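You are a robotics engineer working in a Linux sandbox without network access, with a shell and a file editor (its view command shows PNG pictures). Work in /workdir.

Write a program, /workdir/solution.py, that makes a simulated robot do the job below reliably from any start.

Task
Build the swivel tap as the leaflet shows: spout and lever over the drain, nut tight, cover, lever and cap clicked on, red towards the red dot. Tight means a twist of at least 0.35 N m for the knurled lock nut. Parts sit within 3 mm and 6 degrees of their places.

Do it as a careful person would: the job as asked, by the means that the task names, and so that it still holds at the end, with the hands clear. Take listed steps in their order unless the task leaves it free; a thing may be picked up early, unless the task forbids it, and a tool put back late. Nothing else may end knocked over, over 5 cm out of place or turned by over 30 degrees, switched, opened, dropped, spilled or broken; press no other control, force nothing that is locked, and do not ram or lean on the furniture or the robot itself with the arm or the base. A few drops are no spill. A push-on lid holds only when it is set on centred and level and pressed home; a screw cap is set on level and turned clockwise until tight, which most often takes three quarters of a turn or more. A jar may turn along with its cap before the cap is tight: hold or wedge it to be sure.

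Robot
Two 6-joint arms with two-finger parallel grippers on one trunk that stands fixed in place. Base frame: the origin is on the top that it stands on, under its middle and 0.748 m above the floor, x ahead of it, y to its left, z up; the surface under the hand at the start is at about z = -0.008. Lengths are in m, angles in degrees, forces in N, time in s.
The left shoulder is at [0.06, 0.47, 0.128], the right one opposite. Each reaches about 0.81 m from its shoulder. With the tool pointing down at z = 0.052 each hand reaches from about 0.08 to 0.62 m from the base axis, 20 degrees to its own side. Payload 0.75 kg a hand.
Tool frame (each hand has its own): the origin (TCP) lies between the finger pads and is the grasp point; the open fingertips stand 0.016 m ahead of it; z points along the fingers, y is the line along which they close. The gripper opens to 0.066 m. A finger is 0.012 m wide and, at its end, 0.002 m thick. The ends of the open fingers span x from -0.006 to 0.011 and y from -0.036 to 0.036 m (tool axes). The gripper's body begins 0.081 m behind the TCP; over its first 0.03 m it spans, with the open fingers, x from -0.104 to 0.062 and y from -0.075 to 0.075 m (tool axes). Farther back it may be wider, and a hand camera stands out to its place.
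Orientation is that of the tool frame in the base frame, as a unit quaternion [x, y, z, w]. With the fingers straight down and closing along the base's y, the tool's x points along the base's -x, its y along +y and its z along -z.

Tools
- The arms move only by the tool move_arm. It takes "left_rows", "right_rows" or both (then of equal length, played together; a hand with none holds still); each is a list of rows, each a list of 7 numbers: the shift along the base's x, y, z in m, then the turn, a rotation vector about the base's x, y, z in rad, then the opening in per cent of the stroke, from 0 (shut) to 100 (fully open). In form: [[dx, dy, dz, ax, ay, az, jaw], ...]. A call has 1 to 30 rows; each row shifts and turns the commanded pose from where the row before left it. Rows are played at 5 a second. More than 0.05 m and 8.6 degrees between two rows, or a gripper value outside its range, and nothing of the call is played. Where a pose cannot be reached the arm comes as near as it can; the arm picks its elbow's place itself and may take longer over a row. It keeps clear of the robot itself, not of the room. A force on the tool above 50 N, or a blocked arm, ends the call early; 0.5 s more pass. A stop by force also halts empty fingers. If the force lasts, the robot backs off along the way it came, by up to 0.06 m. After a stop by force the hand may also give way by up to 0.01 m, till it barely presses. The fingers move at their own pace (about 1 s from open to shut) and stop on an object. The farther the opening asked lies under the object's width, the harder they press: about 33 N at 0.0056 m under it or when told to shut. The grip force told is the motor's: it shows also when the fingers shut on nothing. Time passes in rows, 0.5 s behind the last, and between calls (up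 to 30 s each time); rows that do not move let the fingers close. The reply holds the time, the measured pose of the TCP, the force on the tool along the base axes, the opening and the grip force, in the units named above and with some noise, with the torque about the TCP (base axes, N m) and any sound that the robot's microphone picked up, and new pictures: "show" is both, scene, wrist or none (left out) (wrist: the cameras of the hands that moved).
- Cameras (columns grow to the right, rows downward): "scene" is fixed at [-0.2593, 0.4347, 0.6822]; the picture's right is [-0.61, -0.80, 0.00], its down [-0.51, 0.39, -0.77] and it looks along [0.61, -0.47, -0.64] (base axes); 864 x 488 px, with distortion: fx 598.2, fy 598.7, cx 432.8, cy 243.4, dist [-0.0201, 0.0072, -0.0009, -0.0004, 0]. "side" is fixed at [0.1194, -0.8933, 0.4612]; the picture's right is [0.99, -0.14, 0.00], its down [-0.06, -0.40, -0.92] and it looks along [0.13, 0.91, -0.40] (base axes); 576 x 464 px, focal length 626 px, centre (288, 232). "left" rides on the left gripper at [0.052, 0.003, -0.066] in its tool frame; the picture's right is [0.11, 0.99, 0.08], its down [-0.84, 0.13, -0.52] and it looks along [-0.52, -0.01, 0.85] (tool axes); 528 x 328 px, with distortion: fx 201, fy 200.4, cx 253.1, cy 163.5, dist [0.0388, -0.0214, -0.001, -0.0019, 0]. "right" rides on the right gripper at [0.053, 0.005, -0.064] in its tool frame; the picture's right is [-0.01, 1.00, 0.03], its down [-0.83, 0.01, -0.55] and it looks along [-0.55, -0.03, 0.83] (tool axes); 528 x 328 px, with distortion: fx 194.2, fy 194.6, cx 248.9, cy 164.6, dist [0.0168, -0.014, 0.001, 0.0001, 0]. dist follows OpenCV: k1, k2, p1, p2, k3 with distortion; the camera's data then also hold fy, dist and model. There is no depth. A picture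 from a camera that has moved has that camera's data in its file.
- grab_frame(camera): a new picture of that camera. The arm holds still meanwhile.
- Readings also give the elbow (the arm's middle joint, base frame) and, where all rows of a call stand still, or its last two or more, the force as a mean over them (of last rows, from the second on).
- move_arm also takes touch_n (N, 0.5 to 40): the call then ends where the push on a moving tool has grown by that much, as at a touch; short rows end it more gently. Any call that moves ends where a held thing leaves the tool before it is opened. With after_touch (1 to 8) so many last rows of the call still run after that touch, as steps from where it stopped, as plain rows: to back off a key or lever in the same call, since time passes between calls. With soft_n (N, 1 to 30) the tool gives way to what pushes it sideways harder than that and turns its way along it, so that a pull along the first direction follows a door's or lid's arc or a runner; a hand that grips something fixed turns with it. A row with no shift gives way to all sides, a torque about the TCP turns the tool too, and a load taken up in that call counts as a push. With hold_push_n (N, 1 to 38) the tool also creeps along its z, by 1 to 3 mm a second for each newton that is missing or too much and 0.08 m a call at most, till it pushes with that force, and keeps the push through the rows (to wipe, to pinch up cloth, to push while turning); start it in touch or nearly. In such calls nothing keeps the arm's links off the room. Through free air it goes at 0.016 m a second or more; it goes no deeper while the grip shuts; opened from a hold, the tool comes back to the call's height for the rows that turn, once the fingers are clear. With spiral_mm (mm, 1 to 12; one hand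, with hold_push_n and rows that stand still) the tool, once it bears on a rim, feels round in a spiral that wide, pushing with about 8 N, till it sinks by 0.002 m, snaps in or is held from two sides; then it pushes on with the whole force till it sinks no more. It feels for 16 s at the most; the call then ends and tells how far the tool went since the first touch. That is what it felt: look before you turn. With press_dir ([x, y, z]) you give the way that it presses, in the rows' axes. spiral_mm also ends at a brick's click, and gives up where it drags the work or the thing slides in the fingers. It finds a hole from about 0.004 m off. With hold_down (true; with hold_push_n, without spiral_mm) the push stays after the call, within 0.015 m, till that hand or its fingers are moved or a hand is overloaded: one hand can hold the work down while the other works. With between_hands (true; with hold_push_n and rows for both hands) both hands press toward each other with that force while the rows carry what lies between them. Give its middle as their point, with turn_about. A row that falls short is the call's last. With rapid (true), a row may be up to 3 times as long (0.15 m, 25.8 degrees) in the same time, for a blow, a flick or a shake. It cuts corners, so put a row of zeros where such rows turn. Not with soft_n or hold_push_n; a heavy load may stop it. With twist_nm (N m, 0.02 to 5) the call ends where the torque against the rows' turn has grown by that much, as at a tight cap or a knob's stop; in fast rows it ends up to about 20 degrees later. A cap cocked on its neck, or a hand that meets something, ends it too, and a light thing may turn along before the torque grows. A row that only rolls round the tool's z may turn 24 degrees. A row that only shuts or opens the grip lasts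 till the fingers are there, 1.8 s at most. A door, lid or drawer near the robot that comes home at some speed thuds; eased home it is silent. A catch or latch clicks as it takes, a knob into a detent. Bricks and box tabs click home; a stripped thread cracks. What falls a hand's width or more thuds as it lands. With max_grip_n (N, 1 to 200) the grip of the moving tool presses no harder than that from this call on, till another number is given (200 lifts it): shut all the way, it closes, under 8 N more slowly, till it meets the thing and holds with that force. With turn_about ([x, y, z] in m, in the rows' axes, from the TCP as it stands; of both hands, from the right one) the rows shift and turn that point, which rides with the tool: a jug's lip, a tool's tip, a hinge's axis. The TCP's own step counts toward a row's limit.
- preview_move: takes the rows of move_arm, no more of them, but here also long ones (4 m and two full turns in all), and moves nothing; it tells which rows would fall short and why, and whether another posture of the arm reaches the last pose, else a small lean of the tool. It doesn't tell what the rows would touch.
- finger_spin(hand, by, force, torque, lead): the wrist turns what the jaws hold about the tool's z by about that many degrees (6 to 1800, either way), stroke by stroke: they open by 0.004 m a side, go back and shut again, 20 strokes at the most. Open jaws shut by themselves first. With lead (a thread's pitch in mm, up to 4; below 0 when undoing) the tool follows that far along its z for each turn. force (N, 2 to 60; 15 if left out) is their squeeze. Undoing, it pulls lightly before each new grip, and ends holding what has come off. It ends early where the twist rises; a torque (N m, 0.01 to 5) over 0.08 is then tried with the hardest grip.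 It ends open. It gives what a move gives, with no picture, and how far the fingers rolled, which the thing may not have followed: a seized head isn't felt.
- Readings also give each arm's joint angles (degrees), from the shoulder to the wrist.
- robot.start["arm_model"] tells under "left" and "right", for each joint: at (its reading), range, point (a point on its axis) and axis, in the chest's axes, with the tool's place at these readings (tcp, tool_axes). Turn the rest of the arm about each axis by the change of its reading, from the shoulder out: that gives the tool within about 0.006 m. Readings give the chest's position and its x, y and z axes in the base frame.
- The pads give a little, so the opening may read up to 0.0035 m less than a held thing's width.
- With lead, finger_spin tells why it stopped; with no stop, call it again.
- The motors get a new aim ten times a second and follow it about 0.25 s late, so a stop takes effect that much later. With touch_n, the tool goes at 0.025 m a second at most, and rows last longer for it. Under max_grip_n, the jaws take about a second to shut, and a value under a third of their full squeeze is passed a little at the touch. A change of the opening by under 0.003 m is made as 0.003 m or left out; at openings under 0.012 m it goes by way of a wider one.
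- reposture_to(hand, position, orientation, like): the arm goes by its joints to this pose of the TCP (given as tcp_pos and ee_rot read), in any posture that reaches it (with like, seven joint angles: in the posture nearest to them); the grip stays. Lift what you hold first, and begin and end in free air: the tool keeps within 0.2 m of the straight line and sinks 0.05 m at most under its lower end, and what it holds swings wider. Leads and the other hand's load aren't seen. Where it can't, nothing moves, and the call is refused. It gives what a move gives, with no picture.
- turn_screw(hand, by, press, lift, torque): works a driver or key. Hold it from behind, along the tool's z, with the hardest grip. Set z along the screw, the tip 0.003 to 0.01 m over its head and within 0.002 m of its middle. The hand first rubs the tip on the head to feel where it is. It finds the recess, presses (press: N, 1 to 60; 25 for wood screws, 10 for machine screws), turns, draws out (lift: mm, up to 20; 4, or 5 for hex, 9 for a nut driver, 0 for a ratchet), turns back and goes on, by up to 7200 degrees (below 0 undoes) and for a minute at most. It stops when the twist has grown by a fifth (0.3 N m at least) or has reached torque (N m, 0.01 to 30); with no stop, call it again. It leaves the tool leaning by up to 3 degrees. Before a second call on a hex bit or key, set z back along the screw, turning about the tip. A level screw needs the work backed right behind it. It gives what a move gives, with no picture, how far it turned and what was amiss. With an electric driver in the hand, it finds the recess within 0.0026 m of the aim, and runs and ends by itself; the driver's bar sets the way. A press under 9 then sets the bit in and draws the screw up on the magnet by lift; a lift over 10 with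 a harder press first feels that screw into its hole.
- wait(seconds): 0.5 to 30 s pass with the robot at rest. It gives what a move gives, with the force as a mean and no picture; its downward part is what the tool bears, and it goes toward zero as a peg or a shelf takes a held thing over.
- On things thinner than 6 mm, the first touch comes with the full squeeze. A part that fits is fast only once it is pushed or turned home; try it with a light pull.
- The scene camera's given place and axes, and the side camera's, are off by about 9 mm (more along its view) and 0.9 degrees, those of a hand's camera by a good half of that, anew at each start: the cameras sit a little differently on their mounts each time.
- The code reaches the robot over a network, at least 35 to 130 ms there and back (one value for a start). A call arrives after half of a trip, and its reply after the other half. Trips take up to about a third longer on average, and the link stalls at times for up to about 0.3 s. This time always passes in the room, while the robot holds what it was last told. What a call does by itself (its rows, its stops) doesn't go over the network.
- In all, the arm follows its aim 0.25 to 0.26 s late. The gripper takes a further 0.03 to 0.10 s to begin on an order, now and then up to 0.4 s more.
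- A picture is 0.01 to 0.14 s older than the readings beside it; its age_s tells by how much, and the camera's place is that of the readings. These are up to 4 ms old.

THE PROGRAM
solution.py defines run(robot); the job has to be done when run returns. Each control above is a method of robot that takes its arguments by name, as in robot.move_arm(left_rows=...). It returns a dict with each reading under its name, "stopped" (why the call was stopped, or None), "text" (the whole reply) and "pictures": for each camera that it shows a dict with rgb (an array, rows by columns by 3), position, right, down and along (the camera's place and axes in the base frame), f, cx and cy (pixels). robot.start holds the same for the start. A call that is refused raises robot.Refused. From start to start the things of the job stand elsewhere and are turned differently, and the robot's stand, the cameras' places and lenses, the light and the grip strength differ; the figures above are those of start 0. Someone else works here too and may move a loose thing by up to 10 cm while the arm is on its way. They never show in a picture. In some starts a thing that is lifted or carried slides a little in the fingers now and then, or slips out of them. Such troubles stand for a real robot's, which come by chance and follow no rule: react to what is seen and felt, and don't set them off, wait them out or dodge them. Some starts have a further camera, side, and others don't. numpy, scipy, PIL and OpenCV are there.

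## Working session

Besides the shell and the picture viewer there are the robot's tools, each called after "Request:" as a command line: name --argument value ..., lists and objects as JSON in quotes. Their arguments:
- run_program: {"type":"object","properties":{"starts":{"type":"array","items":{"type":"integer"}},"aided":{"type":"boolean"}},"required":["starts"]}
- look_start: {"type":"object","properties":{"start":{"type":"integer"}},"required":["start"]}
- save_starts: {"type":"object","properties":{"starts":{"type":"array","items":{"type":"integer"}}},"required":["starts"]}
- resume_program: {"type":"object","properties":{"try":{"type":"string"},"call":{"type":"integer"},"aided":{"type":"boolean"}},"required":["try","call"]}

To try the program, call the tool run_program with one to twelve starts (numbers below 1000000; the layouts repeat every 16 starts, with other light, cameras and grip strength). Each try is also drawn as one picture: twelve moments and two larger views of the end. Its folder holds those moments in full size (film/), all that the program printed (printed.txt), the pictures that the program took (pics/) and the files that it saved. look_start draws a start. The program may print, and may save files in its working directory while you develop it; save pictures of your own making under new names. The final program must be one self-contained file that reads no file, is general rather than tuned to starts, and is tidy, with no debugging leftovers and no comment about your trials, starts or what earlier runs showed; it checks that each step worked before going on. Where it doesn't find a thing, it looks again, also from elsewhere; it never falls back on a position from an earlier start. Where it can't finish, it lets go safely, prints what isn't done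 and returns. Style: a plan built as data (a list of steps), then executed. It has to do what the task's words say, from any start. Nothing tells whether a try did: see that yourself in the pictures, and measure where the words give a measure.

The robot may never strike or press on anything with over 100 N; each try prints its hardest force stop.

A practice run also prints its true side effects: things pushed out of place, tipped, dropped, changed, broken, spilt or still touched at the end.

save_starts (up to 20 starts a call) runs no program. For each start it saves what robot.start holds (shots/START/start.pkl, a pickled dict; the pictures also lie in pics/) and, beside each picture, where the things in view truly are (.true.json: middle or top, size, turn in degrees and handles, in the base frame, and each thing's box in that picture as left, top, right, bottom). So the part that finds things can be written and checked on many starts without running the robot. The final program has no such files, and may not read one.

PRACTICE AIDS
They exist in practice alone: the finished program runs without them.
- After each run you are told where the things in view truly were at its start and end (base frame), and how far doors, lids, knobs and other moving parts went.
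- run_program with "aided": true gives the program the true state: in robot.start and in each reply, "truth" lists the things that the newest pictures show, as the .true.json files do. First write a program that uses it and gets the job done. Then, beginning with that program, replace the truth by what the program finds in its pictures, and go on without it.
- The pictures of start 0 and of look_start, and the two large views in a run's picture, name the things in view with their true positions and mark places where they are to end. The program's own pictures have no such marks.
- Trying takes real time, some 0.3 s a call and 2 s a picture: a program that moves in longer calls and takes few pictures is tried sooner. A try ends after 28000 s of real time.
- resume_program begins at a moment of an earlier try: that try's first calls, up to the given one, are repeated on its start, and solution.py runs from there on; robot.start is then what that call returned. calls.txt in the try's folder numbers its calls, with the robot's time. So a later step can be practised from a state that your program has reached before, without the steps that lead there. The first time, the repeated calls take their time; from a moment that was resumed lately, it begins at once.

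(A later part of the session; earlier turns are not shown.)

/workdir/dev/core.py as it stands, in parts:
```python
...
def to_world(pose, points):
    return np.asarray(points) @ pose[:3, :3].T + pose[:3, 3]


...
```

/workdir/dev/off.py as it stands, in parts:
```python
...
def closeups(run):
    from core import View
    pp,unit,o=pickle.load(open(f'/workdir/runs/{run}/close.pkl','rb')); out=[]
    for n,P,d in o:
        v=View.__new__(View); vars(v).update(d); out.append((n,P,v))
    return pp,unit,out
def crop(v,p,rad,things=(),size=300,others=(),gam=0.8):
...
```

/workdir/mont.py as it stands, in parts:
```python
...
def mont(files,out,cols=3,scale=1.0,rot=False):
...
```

```bash
cd /workdir && cat src/10_geometry.py src/20_shapes.py
```

```text
"""Builds the swivel tap of the leaflet.

The plate and the parts are known by their edges and are measured by fitting those edges to
the pictures. The plate serves as the target on which the arms' joint readings and camera
mounts are calibrated. Poses are 4 x 4 matrices in the base frame; lengths are in metres,
except those of shapes, which are nominal millimetres, scaled by the measured size of the kit.
"""
import itertools
from dataclasses import dataclass, replace

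import cv2
import numpy as np
from scipy.optimize import least_squares
from scipy.spatial.transform import Rotation

MM = 0.001
DEG = np.pi / 180
UP = np.array([0.0, 0.0, 1.0])


class Trouble(Exception):
    """A step did not go as it should."""


# ---------------------------------------------------------------- geometry

def turn(vector):
    return Rotation.from_rotvec(np.array(vector, float)).as_matrix()


def turn_of(matrix):
    return Rotation.from_matrix(matrix[:3, :3]).as_rotvec()


def about_y(angle):
    c, s = np.cos(angle), np.sin(angle)
    return np.array([[c, 0, s], [0, 1, 0], [-s, 0, c]])


def about_z(angle):
    c, s = np.cos(angle), np.sin(angle)
    return np.array([[c, -s, 0], [s, c, 0], [0, 0, 1]])


def frame(position=(0, 0, 0), axes=np.eye(3)):
    pose = np.eye(4)
    pose[:3, :3] = axes
    pose[:3, 3] = position
    return pose


def inverse(pose):
    return frame(-pose[:3, :3].T @ pose[:3, 3], pose[:3, :3].T)


def to_world(pose, points):
    return np.asarray(points) @ pose[:3, :3].T + pose[:3, 3]


def to_local(pose, points):
    return (np.asarray(points) - pose[:3, 3]) @ pose[:3, :3]


def raised(pose, height):
    return frame(UP * height) @ pose


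def step_pose(step):
    """The pose of a six-vector: shift, then rotation vector."""
    return frame(step[:3], turn(step[3:]))


def pose_step(pose):
    return np.r_[pose[:3, 3], turn_of(pose)]


def gap(pose, goal):
    """Shift and rotation vector, in base axes, that lead from pose to goal."""
    return np.r_[goal[:3, 3] - pose[:3, 3], turn_of(goal[:3, :3] @ pose[:3, :3].T)]


def between(pose, goal, share):
    step = gap(pose, goal) * share
    return frame(pose[:3, 3] + step[:3], turn(step[3:]) @ pose[:3, :3])


def heading(pose):
    return np.arctan2(pose[1, 0], pose[0, 0])


def lean(pose):
    return np.arccos(np.clip(pose[2, 2], -1, 1))


def wrap(angle):
    return (angle + np.pi) % (2 * np.pi) - np.pi


def length(vectors):
    return np.linalg.norm(vectors, axis=-1)


def spread(shift_mm, turn_deg):
    """A six-vector from millimetres and degrees, each one number or three."""
    return np.r_[np.ones(3) * shift_mm * MM, np.ones(3) * turn_deg * DEG]


def lattice(*axes):
    return np.stack(np.meshgrid(*axes, indexing="ij"), -1).reshape(-1, len(axes))


# ---------------------------------------------------------------- shapes

def arc(radius, z, x=0.0, y=0.0, span=(0, 360), pitch=2.5):
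    """Points and tangents along a level circle."""
    count = max(int((span[1] - span[0]) * DEG * radius / pitch), 4)
    angle = (span[0] + (span[1] - span[0]) * (np.arange(count) + 0.5) / count) * DEG
    c, s = np.cos(angle), np.sin(angle)
    return np.stack([x + radius * c, y + radius * s, z + 0 * c, -s, c, 0 * c], 1)


def line(start, end, pitch=2.5):
    """Points and tangents along a straight edge."""
    way = np.subtract(end, start, dtype=float)
    count = max(int(length(way) / pitch), 2)
    points = start + way * ((np.arange(count) + 0.5) / count)[:, None]
    return np.hstack([points, np.tile(way / length(way), (count, 1))])


def mirrored(*edges):
    edges = np.vstack(edges)
    return np.vstack([edges, edges * [1, -1, 1, 1, -1, 1]])


def slab_span(start, way, low, high):
    """Where rays enter and leave the space between two bounds."""
    way = np.where(np.abs(way) < 1e-9, 1e-9, way)
    first, second = (low - start) / way, (high - start) / way
    return np.minimum(first, second), np.maximum(first, second)


@dataclass
class Tube:
    """An upright cylinder, hollow if it has a bore."""
    radius: float
    low: float
    high: float
    bore: float = 0.0
    outlined: bool = True

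    def outline(self, eye):
        distance = length(eye[:2])
        if not self.outlined or distance < 1.3 * self.radius:
            return []
        sides = np.arctan2(eye[1], eye[0]) + np.array([-1, 1]) * np.arccos(self.radius / distance)
        feet = self.radius * np.stack([np.cos(sides), np.sin(sides)], 1)
        return [line((*foot, self.low + 1), (*foot, self.high - 1)) for foot in feet]

    def hides(self, points, eye, margin):
        way = eye - points
        a = (way[:, :2] ** 2).sum(1) + 1e-9
        b = (way[:, :2] * points[:, :2]).sum(1)

        def crossing(radius):
            root = np.sqrt(np.maximum(b * b - a * ((points[:, :2] ** 2).sum(1) - radius ** 2), 0))
            return (-b - root) / a, (-b + root) / a

        enter, leave = crossing(self.radius + margin)
        first, last = slab_span(points[:, 2], way[:, 2], self.low - margin, self.high + margin)
        enter, leave = np.maximum(enter, first).clip(0, 1), np.minimum(leave, last).clip(0, 1)
        hidden = leave > enter
        if self.bore > max(margin, 0):
            first, last = crossing(self.bore - margin)
            hidden &= (enter < first) | (leave > last)
        return hidden

    def distance(self, points):
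        out = length(points[..., :2]) - self.radius
        over = np.maximum(points[..., 2] - self.high, self.low - points[..., 2])
        return np.hypot(out.clip(0), over.clip(0)) + np.maximum(out, over).clip(None, 0)


@dataclass
class Block:
    """A box between two corners."""
    low: tuple
    high: tuple

    def outline(self, eye):
        return []

    def hides(self, points, eye, margin):
        low, high = np.subtract(self.low, margin), np.add(self.high, margin)
        first, last = slab_span(points, eye - points, low, high)
        return last.min(1).clip(0, 1) > first.max(1).clip(0, 1)

    def distance(self, points):
        out = np.maximum(points - self.high, self.low - points)
        return length(out.clip(0)) + out.max(-1).clip(None, 0)


@dataclass(eq=False)
class Shape:
    name: str
    edges: list
    solids: list


@dataclass(eq=False)
class Thing:
    """A shape at a pose; unit is the true length of its nominal millimetre."""
    shape: Shape
    pose: np.ndarray
    unit: float

    @property
    def position(self):
        return self.pose[:3, 3]

    def at(self, pose):
        return replace(self, pose=pose)

    def world(self, points):
        return to_world(self.pose, np.asarray(points) * self.unit)

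    def local(self, points):
        return to_local(self.pose, points) / self.unit

    def hides(self, points, eye, margin):
        points, eye = self.local(points), self.local(eye)
        hidden = np.zeros(len(points), bool)
        for solid in self.shape.solids:
            hidden |= solid.hides(points, eye, margin)
        return hidden

    def distance(self, points):
        points = self.local(points)
        return np.min([solid.distance(points) for solid in self.shape.solids], 0) * self.unit

    def edges(self, eye, others=()):
        """Points and tangents of the edges that can be seen from eye."""
        outlines = [edge for solid in self.shape.solids for edge in solid.outline(self.local(eye))]
        edges = np.vstack(self.shape.edges + outlines)
        points = self.world(edges[:, :3])
        hidden = self.hides(points, eye, -0.3)
        for other in others:
            hidden |= other.hides(points, eye, 1.0) & (other.distance(points) > 1.5 * MM)
            hidden |= other.hides(points, eye, -0.3)
        return points[~hidden], edges[~hidden, 3:] @ self.pose[:3, :3].T


PLATE_THICKNESS = 10.0
DOT = np.array([-20.0, 48.0, 0.2])
DRAIN = np.array([-118.0, 0.0, 2.0])

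PLATE = Shape(
    "plate",
    [mirrored(line((-155, 69.5, 0), (44, 69.5, 0), 5), arc(8.8, DOT[2], *DOT[:2])),
     line((-159.6, -64, 0), (-159.6, 64, 0), 5), line((49, -64, 0), (49, 64, 0), 5),
     arc(14.7, DRAIN[2], DRAIN[0], pitch=3), arc(21.9, 0.5, DRAIN[0], pitch=4),
     arc(26.9, 35.8, pitch=4), arc(15.5, 102.5, span=(-160, 160))],
    [Block((-159.6, -69.5, -PLATE_THICKNESS), (49, 69.5, 0)), Tube(33, 0, 4, outlined=False),
     Tube(26.9, 0, 35.8, outlined=False), Tube(20.45, 36, 88), Tube(18, 88, 102.5, 15.5, False)])


def finger_shape(width):
    """The straight outlines of both fingers in the tool frame, at an opening of width metres."""
    y = width / 2 / MM
    edges = [line((9.54, y + 0.53, 14), (17.0, y + 18.73, -25), 1.5)]
    if width > 25 * MM:
        edges += [line((8, y - 0.2, 15), (0, y - 0.2, 15), 1.3),
                  line((-1, y - 0.2, 15), (-18.8, y + 4.66, -35), 1.8)]
    return Shape("fingers", [mirrored(*edges)], [])


def finger_outlines(width):
    """Polygons in the tool frame that cover the fingers as their own camera sees them."""
    corners = np.array([(-23.5, 6, -48), (-1, -0.2, 15), (9.2, -0.2, 15), (19.5, 25.5, -39),
                        (21, 70, -38), (-10, 70, -60)]) * MM + [0, width / 2, 0]
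    outline = np.vstack([np.linspace(a, b, 12) for a, b in zip(corners, corners[1:])])
    return outline, outline * [1, -1, 1]
```

```bash
cd /workdir && cat src/30_vision.py
```

```text
# ---------------------------------------------------------------- pictures

class View:
    """A picture with its lens, the camera's pose and a mask of the pixels free of fingers."""

    def __init__(self, picture):
        self.rgb = np.asarray(picture["rgb"])[..., :3].astype(np.float32)
        self.focal = np.array([picture["f"], picture.get("fy", picture["f"])])
        self.centre = np.array([picture["cx"], picture["cy"]])
        self.distortion = np.array(picture.get("dist", np.zeros(5)), float)
        axes = np.array([picture["right"], picture["down"], picture["along"]]).T
        self.pose = frame(picture["position"], turn(turn_of(axes)))
        self.mask = np.zeros(self.rgb.shape[:2], np.uint8)
        self.mask[3:-3, 3:-3] = 1
        self.arm = self.joints = self.width = None

    @property
    def eye(self):
        return self.pose[:3, 3]

    def project(self, points):
        """Pixels of base-frame points; what lies far out of view lands far off the picture."""
        local = to_local(self.pose, points)
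        depth = np.maximum(local[..., 2], 0.1 * length(local) + 1e-9)
        x, y = local[..., 0] / depth, local[..., 1] / depth
        k1, k2, p1, p2, k3 = self.distortion
        square = np.minimum(x * x + y * y, 3.0)
        gain = 1 + square * (k1 + square * (k2 + square * k3))
        bent = np.stack([x * gain + 2 * p1 * x * y + p2 * (square + 2 * x * x),
                         y * gain + p1 * (square + 2 * y * y) + 2 * p2 * x * y], -1)
        return bent * self.focal + self.centre

    def shows(self, pixels):
        rows, columns = self.mask.shape
        index = np.round(pixels).astype(int)
        return self.mask[index[..., 1].clip(0, rows - 1), index[..., 0].clip(0, columns - 1)] > 0

    def sample(self, pixels, image=None, method=cv2.INTER_LINEAR):
        """Values of the picture, or of an image of its size, at a table of pixels."""
        image = self.rgb if image is None else image
        return cv2.remap(image, pixels.astype(np.float32), None, method,
                         borderMode=cv2.BORDER_REPLICATE)

    def colours(self, points):
        return self.sample(self.project(points)[None])[0]

    def mask_fingers(self, tool):
        for outline in finger_outlines(self.width):
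            polygon = np.round(self.project(to_world(tool, outline))).astype(np.int32)
            cv2.fillPoly(self.mask, [polygon], 0)
            cv2.polylines(self.mask, [polygon], True, 0, 5)

    def outline(self, thing, others=()):
        """Points, pixels and picture normals of the edges of thing that should show here."""
        points, tangents = thing.edges(self.eye, others)
        pixels = self.project(points)
        along = self.project(points + tangents * 0.1 * MM) - pixels
        normals = along[:, ::-1] * [1, -1] / (length(along)[:, None] + 1e-12)
        shown = self.shows(pixels)
        return points[shown], pixels[shown], normals[shown]

    def nearest_edges(self, pixels, normals, reach):
        """Offset along each normal to the likeliest colour edge, and that edge's contrast."""
        offsets = np.arange(-reach - 1.5, reach + 1.6, 0.5)
        across = pixels[:, None] + normals[:, None] * offsets[:, None]
        along = (normals[:, ::-1] * [-1, 1])[:, None]
        profile = sum(self.sample(across + side * along, method=cv2.INTER_CUBIC)
                      for side in (-1, 0, 1)) / 3
        slope = length(profile[:, 4:] + profile[:, 3:-1] - profile[:, 1:-3] - profile[:, :-4]) / 3
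        before, here, after, offsets = slope[:, :-2], slope[:, 1:-1], slope[:, 2:], offsets[3:-3]
        merit = here * (here >= before) * (here >= after) * np.exp(-(offsets / reach) ** 2)
        best = np.arange(len(pixels)), merit.argmax(1)
        bend = np.minimum(before[best] - 2 * here[best] + after[best], -1e-6)
        fine = (0.25 * (before[best] - after[best]) / bend).clip(-0.5, 0.5)
        return offsets[best[1]] + fine, here[best] * (merit[best] > 0)


@dataclass
class Fit:
    """A thing fitted to pictures. The covariance is that of a step in the pivot's frame."""
    thing: Thing
    covariance: np.ndarray
    matched: int
    shown: int

    @property
    def share(self):
        return self.matched / max(self.shown, 1)


def fit_edges(views, thing, freedom, reaches=(4, 2.5, 1.5), others=(), pivot=None):
    """Moves thing until its edges lie on those of the pictures.

    freedom is the expected size of the step, axis by axis, in the frame of the pivot.
    """
    pivot = thing.pose if pivot is None else pivot
    relative = inverse(pivot) @ thing.pose
    prior = np.diag(np.maximum(freedom, 1e-7) ** -2.0)
    step, information, matched, shown = np.zeros(6), prior, 0, 0
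    for reach in reaches:
        slopes, misses, shown = [np.zeros((0, 6))], [np.zeros(0)], 0
        for view in views:
            points, pixels, normals = view.outline(thing, others)
            if not len(points):
                continue
            shown += len(points)
            offsets, contrast = view.nearest_edges(pixels, normals, reach)
            moved = view.project(points[:, None] + 1e-5 * pivot[:3, :3].T) - pixels[:, None]
            pull = (moved * normals[:, None]).sum(2) / 1e-5
            lever = to_local(pivot, points) - step[:3]
            slopes.append(np.hstack([pull, np.cross(lever, pull)])[contrast > 4])
            misses.append(offsets[contrast > 4])
        slopes, misses = np.vstack(slopes), np.concatenate(misses)
        change = np.zeros(6)
        for softness in reach * np.array([1, 0.6, 0.4, 0.25, 0.25]):
            weights = 1 / (softness ** 2 + (misses - slopes @ change) ** 2)
            information = slopes.T * weights @ slopes + prior
            change = np.linalg.solve(information, slopes.T * weights @ misses - prior @ step)
        step = step + change
        thing = thing.at(pivot @ step_pose(step) @ relative)
        matched = int((np.abs(misses - slopes @ change) < 0.7).sum())
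    return Fit(thing, np.linalg.inv(information), matched, shown)


def edge_field(rgb, blur=1.0):
    """For each pixel the direction of its edge, as a doubled angle, weighted by its clearness."""
    smooth = cv2.GaussianBlur(rgb, (0, 0), 0.8)
    gx, gy = cv2.Sobel(smooth, -1, 1, 0) / 8, cv2.Sobel(smooth, -1, 0, 1) / 8
    xx, yy, xy = (gx * gx).sum(2), (gy * gy).sum(2), (gx * gy).sum(2)
    field = np.dstack([xx - yy, 2 * xy]) / (xx + yy + 40)[..., None]
    return cv2.GaussianBlur(field, (0, 0), blur)


def doubled(normals):
    x, y = normals[..., 0], normals[..., 1]
    return np.stack([x * x - y * y, 2 * x * y], -1)


def fit_mount(views, mount):
    """The camera's pose in the tool frame, from where the fingers show in its pictures."""
    fingers = Thing(finger_shape(views[0].width), inverse(mount), MM)
    copies = []
    for view in views:
        copy = View.__new__(View)
        vars(copy).update(vars(view), pose=np.eye(4), mask=np.pad(view.mask[3:-3, 3:-3] | 1, 3))
        copies.append(copy)
    first = copies[0]
    light = cv2.GaussianBlur(np.mean([np.log(v.rgb.max(2) + 20) for v in views], 0), (0, 0), 1.5)
    edges = fingers.shape.edges[0][::3]
    points = fingers.world(edges[:, :3])
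    pixels = first.project(points)
    along = first.project(fingers.world(edges[:, :3] + 0.1 * edges[:, 3:])) - pixels
    normals = along[:, ::-1] * [1, -1] / length(along)[:, None]
    middles = np.outer(np.sign(edges[:, 1]), [0, views[0].width / 2 / MM + 6, 0]) + [4, 0, -10]
    normals *= np.sign(((pixels - first.project(fingers.world(middles))) * normals).sum(1))[:, None]
    shifts = lattice(*[np.arange(-21, 21.1, 1.5) * MM] * 3)
    pixels = first.project(points + shifts[:, None])
    contrast = (first.sample(pixels + 3 * normals, light)
                - first.sample(pixels - 3 * normals, light))
    best = (np.tanh(2 * contrast) * first.shows(pixels)).sum(1).argmax()
    return fit_edges(copies, fingers.at(frame(shifts[best]) @ fingers.pose), spread(5, 0.5),
                     (6, 4, 2.5, 1.5), pivot=np.eye(4))


class Chart:
    """A level grid on which pictures are laid out as seen from above."""

    def __init__(self, low, high, pitch):
        self.low, self.pitch = np.array(low, float), pitch
        axes = [np.arange(a, b, pitch) for a, b in zip(low, high)]
        self.places = np.stack(np.meshgrid(*axes), -1)

    def points(self, height):
        return np.dstack([self.places, np.full(self.places.shape[:2], height)])

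    def lay_out(self, view, height):
        pixels = view.project(self.points(height))
        return view.sample(pixels), view.shows(pixels)

    def peaks(self, score, count, apart):
        """The best cells of score, as (value, place), no two of them near each other."""
        score, found = score.copy(), []
        for _ in range(count):
            cell = np.unravel_index(score.argmax(), score.shape)
            found.append((score[cell], self.places[cell]))
            score[length(self.places - self.places[cell]) < apart] = -np.inf
        return found


def spot_strength(image, radius):
    """How far a disc of that radius stands out from its ground on every side."""
    inner = cv2.GaussianBlur(image, (0, 0), radius / 2.5)
    size = int(1.9 * radius)
    ring = cv2.circle(np.zeros((2 * size + 1,) * 2, np.uint8), (size, size), size, 1)
    return inner - cv2.dilate(inner, ring) * 0.5 - cv2.filter2D(inner, -1, ring / ring.sum()) * 0.5


def find_plate(view, unit=MM):
    """Looks for the two dots and the drain; gives the plate's fit and the red dot's side."""
    chart = Chart((0.0, -0.4), (0.65, 0.45), 2 * MM)
    rgb, shown = chart.lay_out(view, 0.0)
    red, green, blue = np.log(rgb + 10).transpose(2, 0, 1)
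    reds = chart.peaks(spot_strength(red - green, 4.5) * shown, 5, 20 * MM)
    blues = chart.peaks(spot_strength(blue - red, 4.5) * shown, 5, 20 * MM)
    drains = chart.peaks(spot_strength(-green, 8) * shown, 12, 30 * MM)
    best = None
    for (_, one), (_, other), (_, drain) in itertools.product(reds, blues, drains):
        ahead, across = (one + other) / 2 - drain, one - other
        if not (0.07 < length(ahead) < 0.13 and 0.075 < length(across) < 0.125
                and abs(ahead @ across) < 0.2 * length(ahead) * length(across)):
            continue
        side = np.sign(ahead[0] * across[1] - ahead[1] * across[0])
        axes = about_z(np.arctan2(ahead[1], ahead[0]))
        plate = Thing(PLATE, frame(np.r_[drain, 0] - axes @ DRAIN * unit, axes), unit)
        marks = np.array([DOT * [1, side, 1], DOT * [1, -side, 1], DRAIN])
        seen = view.project(np.c_[[one, other, drain], np.zeros(3)])

        def misses(step):
            pixels = view.project(plate.at(plate.pose @ step_pose(step)).world(marks))
            return np.r_[(pixels - seen).ravel(), step / spread(50, (3, 3, 10))]

        plate = plate.at(plate.pose @ step_pose(least_squares(misses, np.zeros(6)).x))
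        fit = fit_edges([view], plate, spread(20, 4), (7, 5, 4, 2.5, 1.5))
        if fit.share > 0.6 and fit.matched > 120 and (not best or fit.matched > best[0].matched):
            best = fit, side
    return best
```

```bash
cd /workdir && cat src/40_arm.py src/50_calib.py src/60_cell.py
```

```text
# ---------------------------------------------------------------- arms

UPPER_ARM, ELBOW_SET = np.hypot(0.3, 0.06), np.arctan2(0.06, 0.3)
FOREARM, HAND = 0.3, 0.1998
JOINT_LOW = np.array([-170, -95, 30, -100, 12, -171]) * DEG
JOINT_HIGH = np.array([170, 67, 165, 100, 123, 171]) * DEG
FRICTION = np.array([0.33, 0.6, 0.38, 0.18, 0.1, 0.36]) * DEG  # how far a joint trails its aim
STICKING = np.array([0.24, 0.55, 0.22, 0.08, 0.03, 0.26]) * DEG  # the same for a small nudge
STROKE = 0.066


class Blocked(Trouble):
    """A move ended early."""


def sag(joints):
    """How far gravity draws the joints from their aim."""
    upper, fore = np.sin(joints[1] + ELBOW_SET), np.sin(joints[1] + joints[2])
    return np.array([0, 1.1 * upper + 0.56 * fore, 0.5 * fore, 0, 0, 0]) * DEG


class Arm:
    """One arm. Joints are as its motors read them; tool poses are corrected by the calibration."""

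    def __init__(self, robot, name):
        self.robot, self.name = robot, name
        start = robot.start
        self.shoulder = np.add(start["arm_model"][name]["point"][1], start["chest position"])
        self.offsets = np.zeros(6)
        self.lead = np.zeros(6)  # how far the aim is ahead of each joint, within its friction
        self.jaw = 100.0
        self.take_in(start)
        self.told_mount = inverse(self.chain(self.joints)) @ View(start["pictures"][name]).pose
        self.mount = self.told_mount

    def chain(self, joints):
        waist = about_z(joints[0])
        upper = waist @ about_y(joints[1] + ELBOW_SET)
        fore = waist @ about_y(joints[1] + joints[2])
        hand = fore @ about_z(joints[3]) @ about_y(joints[4]) @ about_z(joints[5])
        reach = upper[:, 2] * UPPER_ARM + fore[:, 2] * FOREARM + hand[:, 2] * HAND
        return frame(self.shoulder + reach, hand)

    def unchain(self, pose):
        wrist = pose[:3, 3] - pose[:3, 2] * HAND - self.shoulder
        cosine = (wrist @ wrist - UPPER_ARM ** 2 - FOREARM ** 2) / (2 * UPPER_ARM * FOREARM)
        bend = np.arccos(np.clip(cosine, -1, 1))
        waist = np.arctan2(wrist[1], wrist[0])
        upper = (np.arctan2(length(wrist[:2]), wrist[2])
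                 - np.arctan2(FOREARM * np.sin(bend), UPPER_ARM + FOREARM * np.cos(bend)))
        hand = (about_z(waist) @ about_y(upper + bend)).T @ pose[:3, :3]
        return np.array([waist, upper - ELBOW_SET, bend + ELBOW_SET,
                         np.arctan2(hand[1, 2], hand[0, 2]), np.arccos(np.clip(hand[2, 2], -1, 1)),
                         np.arctan2(hand[2, 1], -hand[2, 0])])

    def tool_at(self, joints):
        return self.chain(joints + self.offsets)

    def joints_for(self, tool):
        joints = self.unchain(tool) - self.offsets
        return np.r_[joints[:5], wrap(joints[5])]

    def room(self, tool):
        """How far the joints stay from their limits at that pose; below zero it is out of reach."""
        joints = self.joints_for(tool)
        return min((joints - JOINT_LOW).min(), (JOINT_HIGH - joints).min())

    @property
    def tool(self):
        return self.tool_at(self.joints)

    def jacobian(self, point):
        """The motion of a pose that rides with the tool, for a turn of each joint."""
        here = self.tool @ point
        return np.stack([gap(here, self.tool_at(self.joints + nudge) @ point) / 1e-5
                         for nudge in 1e-5 * np.eye(6)], 1)

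    def take_in(self, reply):
        def reading(key):
            return np.array(reply[f"{self.name}_{key}"], float)

        axes = Rotation.from_quat(reading("ee_rot")).as_matrix()
        self.joints = self.unchain(frame(reading("tcp_pos"), axes))
        self.width, self.squeeze = float(reading("width")), float(reading("finger_force"))
        self.force, self.torque = reading("wrist_force"), reading("wrist_torque")
        self.said = reply["text"]
        return reply

    def view_of(self, picture):
        view = View(picture)
        view.arm, view.width = self, self.width
        view.joints = self.joints = self.unchain(view.pose @ inverse(self.told_mount))
        self.correct(view)
        return view

    def correct(self, view):
        """Gives a view of this hand the pose and mask that the present calibration implies."""
        tool = self.tool_at(view.joints)
        view.pose = tool @ self.mount
        view.mask[3:-3, 3:-3] = 1
        view.mask_fingers(tool)

    def look(self):
        return self.view_of(self.robot.grab_frame(camera=self.name)["pictures"][self.name])

    def send(self, steps, **options):
        """Plays six-vector steps as rows."""
        rows = [[*map(float, step), float(self.jaw)] for step in steps]
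        for first in range(0, len(rows), 30):
            chunk = {f"{self.name}_rows": rows[first:first + 30]}
            reply = self.take_in(self.robot.move_arm(**chunk, **options))
            if reply["stopped"]:
                self.lead = np.zeros(6)
                raise Blocked(reply["stopped"])

    def aim_through(self, aims, **options):
        """Leads the motors' aim through these joint values, from where it is now."""
        poses = [self.chain(aim - sag(aim)) for aim in [self.joints + self.lead, *aims]]
        self.send([gap(a, b) for a, b in zip(poses, poses[1:])], **options)
        self.lead = aims[-1] - self.joints

    def follow(self, path, **options):
        """Follows joint values with the aim leading by the friction, then lets the joints rest."""
        aims, lead, last = [], self.lead.clip(-FRICTION, FRICTION), self.joints
        for joints in path:
            lead = np.where(np.abs(joints - last) > 1e-5, np.sign(joints - last) * FRICTION, lead)
            aims.append(joints + lead)
            last = joints
        self.aim_through(aims + [aims[-1]] * 2 + [last], **options)
        self.lead = (0.3 * self.lead).clip(-FRICTION, FRICTION)

    def straight(self, start, goal, pace):
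        """Joint values along a straight line of the tool, pace metres apart."""
        step = gap(start, goal)
        count = int(max(length(step[:3]) / pace, length(step[3:]) / (5 * DEG))) + 1
        poses = [between(start, goal, (row + 1) / count) for row in range(count)]
        if min(map(self.room, poses)) < min(self.room(start), 0) - 3 * DEG:
            raise Trouble(f"the {self.name} arm cannot reach {np.round(goal[:3, 3], 3)}")
        return [self.joints_for(pose) for pose in poses]

    def sweep(self, start, goal, pace):
        """Joint values along a straight line of the joints."""
        way = length(self.tool_at(goal)[:3, 3] - self.tool_at(start)[:3, 3])
        change = np.abs(goal - start)
        swing = change[[0, 3, 5]].sum() + abs((goal - start)[[1, 2, 4]].sum())
        count = int(max(way / pace, swing / (6 * DEG), change[:3].max() / (3.5 * DEG))) + 1
        return list(np.linspace(start, goal, count + 1)[1:])

    def move(self, goal, pace=15 * MM, **options):
        self.follow(self.straight(self.tool, goal, pace), **options)

    def settle(self, goal, tolerance, point=np.eye(4), tries=8):
        """Nudges the joints until a pose that rides with the tool is at goal."""
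        wanted = self.joints_for(goal @ inverse(point))
        for _ in range(tries):
            if np.abs(gap(self.tool @ point, goal) / tolerance).max() < 1:
                break
            miss = wanted - self.joints
            self.aim_through([wanted + STICKING * np.tanh(miss / (0.08 * DEG))] * 2 + [wanted])
            self.lead = (0.5 * self.lead).clip(-FRICTION, FRICTION)

    def set_jaw(self, width, **options):
        self.jaw = float(np.clip(100 * width / STROKE, 0, 100))
        self.send(np.zeros((2, 6)), **options)


# ---------------------------------------------------------------- calibration

OFFSET_SPREAD = np.array([1.5, 1.0, 1.5, 4.0, 4.0, 4.0]) * DEG


def whitener(covariance):
    return np.linalg.inv(np.linalg.cholesky(covariance))


def carried_over(covariance, pose):
    """The covariance of a step taken in the frame of pose, as one taken in the outer frame."""
    axes = pose[:3, :3]
    change = np.block([[axes, np.cross(pose[:3, 3], axes.T).T], [np.zeros((3, 3)), axes]])
    return change @ covariance @ change.T


class Calibration:
    """The plate's pose and size, joint offsets and camera mounts that explain all sightings."""

    def __init__(self, arms, plate):
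        self.arms, self.plate = arms, plate
        self.sightings = []
        self.mounts = {}

    def add_fingers(self, arm, views):
        fit = fit_mount(views, arm.told_mount)
        if fit.share > 0.5:
            arm.mount = inverse(fit.thing.pose)
            covariance = 4 * len(views) * fit.covariance + np.diag(spread(0.15, 0.1) ** 2)
        else:
            arm.mount, covariance = arm.told_mount, np.diag(spread(6, 0.6) ** 2)
        self.mounts[arm] = arm.mount, whitener(covariance)

    def add_plate(self, view, fit):
        seen = inverse(view.pose) @ fit.thing.pose
        play = carried_over(np.diag(spread(0.3, 0.1) ** 2), inverse(seen))
        self.sightings.append((view.arm, view.joints, seen[:3, 3] / fit.thing.unit, seen[:3, :3],
                               whitener(4 * fit.covariance + play)))

    def solve(self):
        def adopt(values):
            self.plate = Thing(PLATE, frame(values[:3], about_z(values[3])), values[4] * MM)
            for arm, own in zip(self.arms, values[5:].reshape(-1, 12)):
                arm.offsets, arm.mount = own[:6].copy(), self.mounts[arm][0] @ step_pose(own[6:])

        def misses(values):
            adopt(values)
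            terms = [[(values[4] - 1) / 0.08, values[2] / 0.02]]
            for arm, own in zip(self.arms, values[5:].reshape(-1, 12)):
                terms += [own[:6] / OFFSET_SPREAD, self.mounts[arm][1] @ own[6:]]
            for arm, joints, place, axes, weight in self.sightings:
                seen = arm.tool_at(joints) @ arm.mount @ frame(place * self.plate.unit, axes)
                miss = weight @ pose_step(inverse(seen) @ self.plate.pose)
                terms.append(miss / (1 + miss @ miss / 25) ** 0.3)
            return np.concatenate(terms)

        start = [self.plate.position, [heading(self.plate.pose), self.plate.unit / MM]]
        for arm in self.arms:
            start += [arm.offsets, pose_step(inverse(self.mounts[arm][0]) @ arm.mount)]
        result = least_squares(misses, np.concatenate(start), x_scale=0.01, max_nfev=40)
        adopt(result.x)
        return result


# ---------------------------------------------------------------- the work place

DOWN = np.diag([-1.0, 1.0, -1.0])
SURVEY = [(0.30, 0.45, -90), (0.38, 0.30, 0), (0.26, 0.30, 0), (0.16, 0.30, -90),
          (0.13, 0.20, 0), (0.24, 0.18, -90)]  # x, y and heading of the left hand
PLATE_VIEWS = [(0, 40, 0, 0.40), (0, 20, 25, 0.31), (-70, 20, 0, 0.28), (-140, 25, 0, 0.28),
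               (0, 10, 0, 0.27), (140, 25, 0, 0.28), (70, 20, 0, 0.28), (0, 20, -25, 0.31)]


def hand_axes(arm, place, roll, outward=0.0, sideways=0.0):
    """Fingers down over place, rolled and leaning with respect to the line from the shoulder."""
    way = place[:2] - arm.shoulder[:2]
    bearing = about_z(np.arctan2(way[1], way[0]))
    return bearing @ turn([sideways, -outward, 0]) @ about_z(roll) @ DOWN


def viewpoint(arm, target, axes, distance):
    """The tool pose with these axes whose camera sees target past the fingertips."""
    sight = np.array([-0.2, 0.0, 0.98]) * distance
    return frame(target - axes @ (arm.mount[:3, 3] + sight), axes)


class Cell:
    def __init__(self, robot):
        self.robot = robot
        self.arms = [Arm(robot, "left"), Arm(robot, "right")]
        self.views = []

    def park(self, arm):
        side = np.sign(arm.shoulder[1])
        goal = frame((0.27, side * 0.46, 0.28), DOWN)
        arm.follow(arm.sweep(arm.joints, arm.joints_for(goal), 30 * MM))

    def fixed_views(self):
        names = [name for name in ("scene", "side") if name in self.robot.start["pictures"]]
        return [View(self.robot.grab_frame(camera=name)["pictures"][name]) for name in names]

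    def survey(self):
        for arm in self.arms:
            self.park(arm)
        self.fixed = self.fixed_views()
        self.calibration = calibration = Calibration(self.arms, None)
        for arm in self.arms:
            side, views = np.sign(arm.shoulder[1]), []
            for x, y, yaw in SURVEY:
                goal = frame((x, side * y, 0.26), about_z(side * yaw * DEG) @ DOWN)
                arm.follow(arm.sweep(arm.joints, arm.joints_for(goal), 30 * MM))
                views.append(arm.look())
            calibration.add_fingers(arm, views)
            for view in views:
                arm.correct(view)
            if calibration.plate is None:
                found = [f for f in map(find_plate, self.fixed + views) if f]
                calibration.plate = found[0][0].thing
            middle = calibration.plate.world([-50, 0, 0]) * [1, 1, 0]
            for roll, outward, sideways, distance in PLATE_VIEWS:
                for more in range(0, 40, 5):
                    axes = hand_axes(arm, middle, roll * DEG, (outward + more) * DEG, sideways * DEG)
                    goal = viewpoint(arm, middle, axes, distance)
                    goal[2, 3] = max(goal[2, 3], 0.19)
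                    if arm.room(goal) > 3 * DEG:
                        arm.follow(arm.sweep(arm.joints, arm.joints_for(goal), 30 * MM))
                        views.append(arm.look())
                        break
            self.park(arm)
            self.views += views
        for view in self.views:
            found = find_plate(view)
            if found:
                calibration.add_plate(view, found[0])
        self.result = calibration.solve()
        for view in self.views:
            view.arm.correct(view)
```

```bash
cd /workdir && cat dev/dbg.py dev/off.py dev/e6.py mont.py
```

```text
import pickle, time
np.set_printoptions(precision=4,suppress=True,linewidth=200)
class Rec:
    """records every call"""
    def __init__(s,robot): s._r=robot; s.start=robot.start; s.Refused=robot.Refused; s.log=[('start',{},robot.start)]
    def __getattr__(s,n):
        def f(**k):
            r=getattr(s._r,n)(**k); s.log.append((n,k,r))
            e=' | '.join(l for l in r['text'].split('\n') if not l.startswith(('left_','right_','chest','time_s','taken')) and 'joints allow' not in l and 'mean' not in l)
            if e: print(f'   [{len(s.log)-1}]>>',e[:400])
            return r
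        return f
    def save(s): pickle.dump(s.log,open('rec.pkl','wb'))
OFFS={'chrome spout':54.2,'tap lever':31.6,'tap cartridge':1.8}
def true_pose(t,unit):
    R=about_z((t['yaw']+90)*DEG); p=np.array(t['centre'])+R[:,0]*OFFS.get(t['name'],0)*unit; p[2]=t['foot_top_z'][0]
    return frame(p,R)
import sys,pickle,glob,json,numpy as np,cv2
sys.path.insert(0,'/workdir'); sys.path.insert(0,'/workdir/dev')
from mont import mont
from scipy.spatial.transform import Rotation as Rot
np.set_printoptions(precision=4,suppress=True,linewidth=200)
def pics(run):
    f=glob.glob(f'/workdir/runs/{run}*/log.pkl')[0]
    return [e[1] for e in pickle.load(open(f,'rb')) if e[0]=='pic']
def bgr(p): return np.ascontiguousarray(p['rgb'][:,:,::-1])
def KD(p): return np.array([[p['f'],0,p['cx']],[0,p.get('fy',p['f']),p['cy']],[0,0,1]]),np.array(p.get('dist',np.zeros(5)),float)
def pose(p): return np.array([p['right'],p['down'],p['along']]).T,np.array(p['position'])
class End(Exception): pass
class Replay:
    class Refused(Exception): pass
    def __init__(s,run): s.log=pickle.load(open(glob.glob(f'/workdir/runs/{run}/rec.pkl')[0],'rb')); s.start=s.log[0][2]; s.i=0
    def __getattr__(s,n):
        def f(**k):
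            s.i+=1
            if s.i>=len(s.log) or s.log[s.i][0]!=n: raise End(f'diverged at {s.i}')
            return s.log[s.i][2]
        return f
def closeups(run):
    from core import View
    pp,unit,o=pickle.load(open(f'/workdir/runs/{run}/close.pkl','rb')); out=[]
    for n,P,d in o:
        v=View.__new__(View); vars(v).update(d); out.append((n,P,v))
    return pp,unit,out
def crop(v,p,rad,things=(),size=300,others=(),gam=0.8):
    c=v.project(np.array(p)); r=rad*v.focal[0]/((np.array(p)-v.eye)@v.pose[:3,2]); k=size/(2*r)
    M=np.array([[k,0,size/2-k*c[0]],[0,k,size/2-k*c[1]]])
    if v.arm is not None: M=np.array([[-k,0,size/2+k*c[0]],[0,-k,size/2+k*c[1]]])
    im=cv2.warpAffine((255*(v.rgb[:,:,::-1]/255)**gam).astype(np.uint8),M,(size,size),flags=cv2.INTER_CUBIC)
    for t,col in zip(things,[(0,255,0),(0,255,255),(255,0,255),(255,255,0)]*5):
        for u in v.outline(t,[o for o in others if o is not t])[1]@M[:,:2].T+M[:,2]: cv2.circle(im,tuple(int(x) for x in u*16),12,col,-1,cv2.LINE_AA,4)
    return im
def run(robot):
    r=Rec(robot); out=[]
    try:
        c=Cell(r); c.survey(); k=c.calibration
        print(len(c.views),len(k.sightings),'cost',round(c.result.cost,1),k.plate.position,round(heading(k.plate.pose)/DEG,2),round(k.plate.unit/MM,4))
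        T={}
        for e in r.log:
            for t in e[2].get('truth') or []: T[t['name']]=t
        for n in ('slide ring','chrome spout','tap cartridge','knurled lock nut','dome cover','tap lever','index cap','plate'):
            P=true_pose(T[n],k.plate.unit) if n!='plate' else k.plate.pose; top=T[n]['foot_top_z'][1] if n!='plate' else 0.115
            a=c.arms[0 if P[1,3]>0 else 1]; p=np.array(T[n]['centre']) if n!='plate' else P[:3,3]+[0,0,0.07]
            for roll,o,s in ((0,0,0),(0,25,0),(0,45,0),(80,10,-25),(-80,10,25),(150,0,0),(-150,-15,0)):
                g=viewpoint(a,p,hand_axes(a,p,roll*DEG,o*DEG,-s*DEG),0.155 if n in('chrome spout','plate') else 0.125)
                g[2,3]=max(g[2,3],top+0.03)
                H=to_world(g,np.vstack([lattice(np.linspace(-.104,.062,8),np.linspace(-.075,.075,7),[-0.081,-.11]),lattice([0],np.linspace(-.06,.06,7),[-0.04,0])]))
                if a.room(g)<0.05 or a.room(raised(g,0.2-g[2,3]))<0 or k.plate.distance(H).min()<0.02 or H[:,0].max()>0.5 or H[:,2].min()<0.02 or length(H[:,:2]).min()<0.08: continue
                a.follow(a.sweep(a.joints,a.joints_for(raised(g,0.2-g[2,3])),0.03)); a.move(g,0.025); v=a.look(); v.arm=a.name; out.append((n,P,vars(v)))
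                a.move(raised(g,0.2-g[2,3]),0.03)
            c.park(a)
        pickle.dump((k.plate.pose,k.plate.unit,out),open('close.pkl','wb')); print([o[0][-4:] for o in out])
    finally: r.save()
import sys, cv2, numpy as np
def mont(files,out,cols=3,scale=1.0,rot=False):
    ims=[cv2.imread(f) if isinstance(f,str) else f for f in files]
    if rot: ims=[cv2.rotate(i,cv2.ROTATE_180) for i in ims]
    ims=[cv2.resize(i,None,fx=scale,fy=scale,interpolation=cv2.INTER_CUBIC if scale>1 else cv2.INTER_AREA) for i in ims]
    for f,i in zip(files,ims):
        if isinstance(f,str): cv2.putText(i,f.split('/')[-1][:-4],(3,12),0,0.45,(0,255,255),1)
    h=max(i.shape[0] for i in ims); w=max(i.shape[1] for i in ims)
    rows=(len(ims)+cols-1)//cols
    M=np.zeros((rows*h,cols*w,3),np.uint8)
    for k,i in enumerate(ims): M[k//cols*h:k//cols*h+i.shape[0],k%cols*w:k%cols*w+i.shape[1]]=i
    cv2.imwrite(out,M)
if __name__=='__main__':
    mont(sys.argv[4:],'/workdir/pics/m.png',int(sys.argv[1]),float(sys.argv[2]),sys.argv[3]=='r')
```

```bash
cd /workdir && cat dev/t11.py; cat > dev/t12.py <<'EOF'
from off import *
from core import *
for run in ('009_start14','009_start11'):
    pp,unit,o=closeups(run)
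    print(run,unit,[(n[-5:]) for n,P,v in o])
    for key,names in (('a',('slide ring','knurled lock nut','index cap')),('b',('chrome spout','tap lever')),('c',('tap cartridge','dome cover','plate'))):
        ims=[]
        for n,P,v in o:
            if n in names:
                rad={'slide ring':.036,'knurled lock nut':.034,'index cap':.02,'chrome spout':.1,'tap lever':.07,'tap cartridge':.04,'dome cover':.038,'plate':.04}[n]
                c={'chrome spout':[-54,0,25],'tap lever':[-31,0,20],'tap cartridge':[0,0,30],'plate':[0,0,90]}.get(n,[0,0,8])
                ims.append(crop(v,to_world(P,np.array(c)*unit),rad,size=260))
        mont(ims,f'/workdir/pics/cl_{run[-2:]}{key}.png',6)
EOF
cd dev && python3 t12.py
```

```text
from off import *
from core import *
pp,unit,o=closeups('009_start14'); ims=[]
for n,c,r,ids in (('chrome spout',(-50,0,20),.09,(0,2,3)),('tap lever',(-30,0,15),.07,(0,2,4)),('tap cartridge',(0,0,30),.04,(0,1,2,3,4,5)),('knurled lock nut',(0,0,8),.033,(0,2)),('dome cover',(0,0,12),.036,(0,2)),('index cap',(0,0,5),.016,(0,2)),('plate',(0,0,90),.035,(0,1,2,3,4,5))):
    L=[x for x in o if x[0]==n]
    for i in ids: ims.append(crop(L[i][2],to_world(L[i][1],np.array(c)*unit),r,size=320))
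mont(ims,'/workdir/pics/m.png',6)
009_start14 0.0010246884812469298 [' ring', 'spout', 'spout', 'spout', 'spout', 'spout', 'spout', 'ridge', 'ridge', 'ridge', 'ridge', 'ridge', 'ridge', 'k nut', 'k nut', 'k nut', 'k nut', 'k nut', 'k nut', 'cover', 'cover', 'cover', 'cover', 'cover', 'cover', 'lever', 'lever', 'lever', 'lever', 'lever', 'lever', 'x cap', 'x cap', 'x cap', 'x cap', 'x cap', 'x cap', 'plate', 'plate', 'plate', 'plate', 'plate', 'plate']
009_start11 0.001005942633177447 [' ring', ' ring', ' ring', ' ring', ' ring', 'spout', 'spout', 'spout', 'spout', 'spout', 'spout', 'ridge', 'k nut', 'k nut', 'k nut', 'k nut', 'k nut', 'k nut', 'cover', 'cover', 'cover', 'cover', 'cover', 'cover', 'lever', 'lever', 'lever', 'lever', 'lever', 'lever', 'x cap', 'x cap', 'x cap', 'x cap', 'x cap', 'x cap', 'plate', 'plate', 'plate', 'plate', 'plate', 'plate', 'plate']
```

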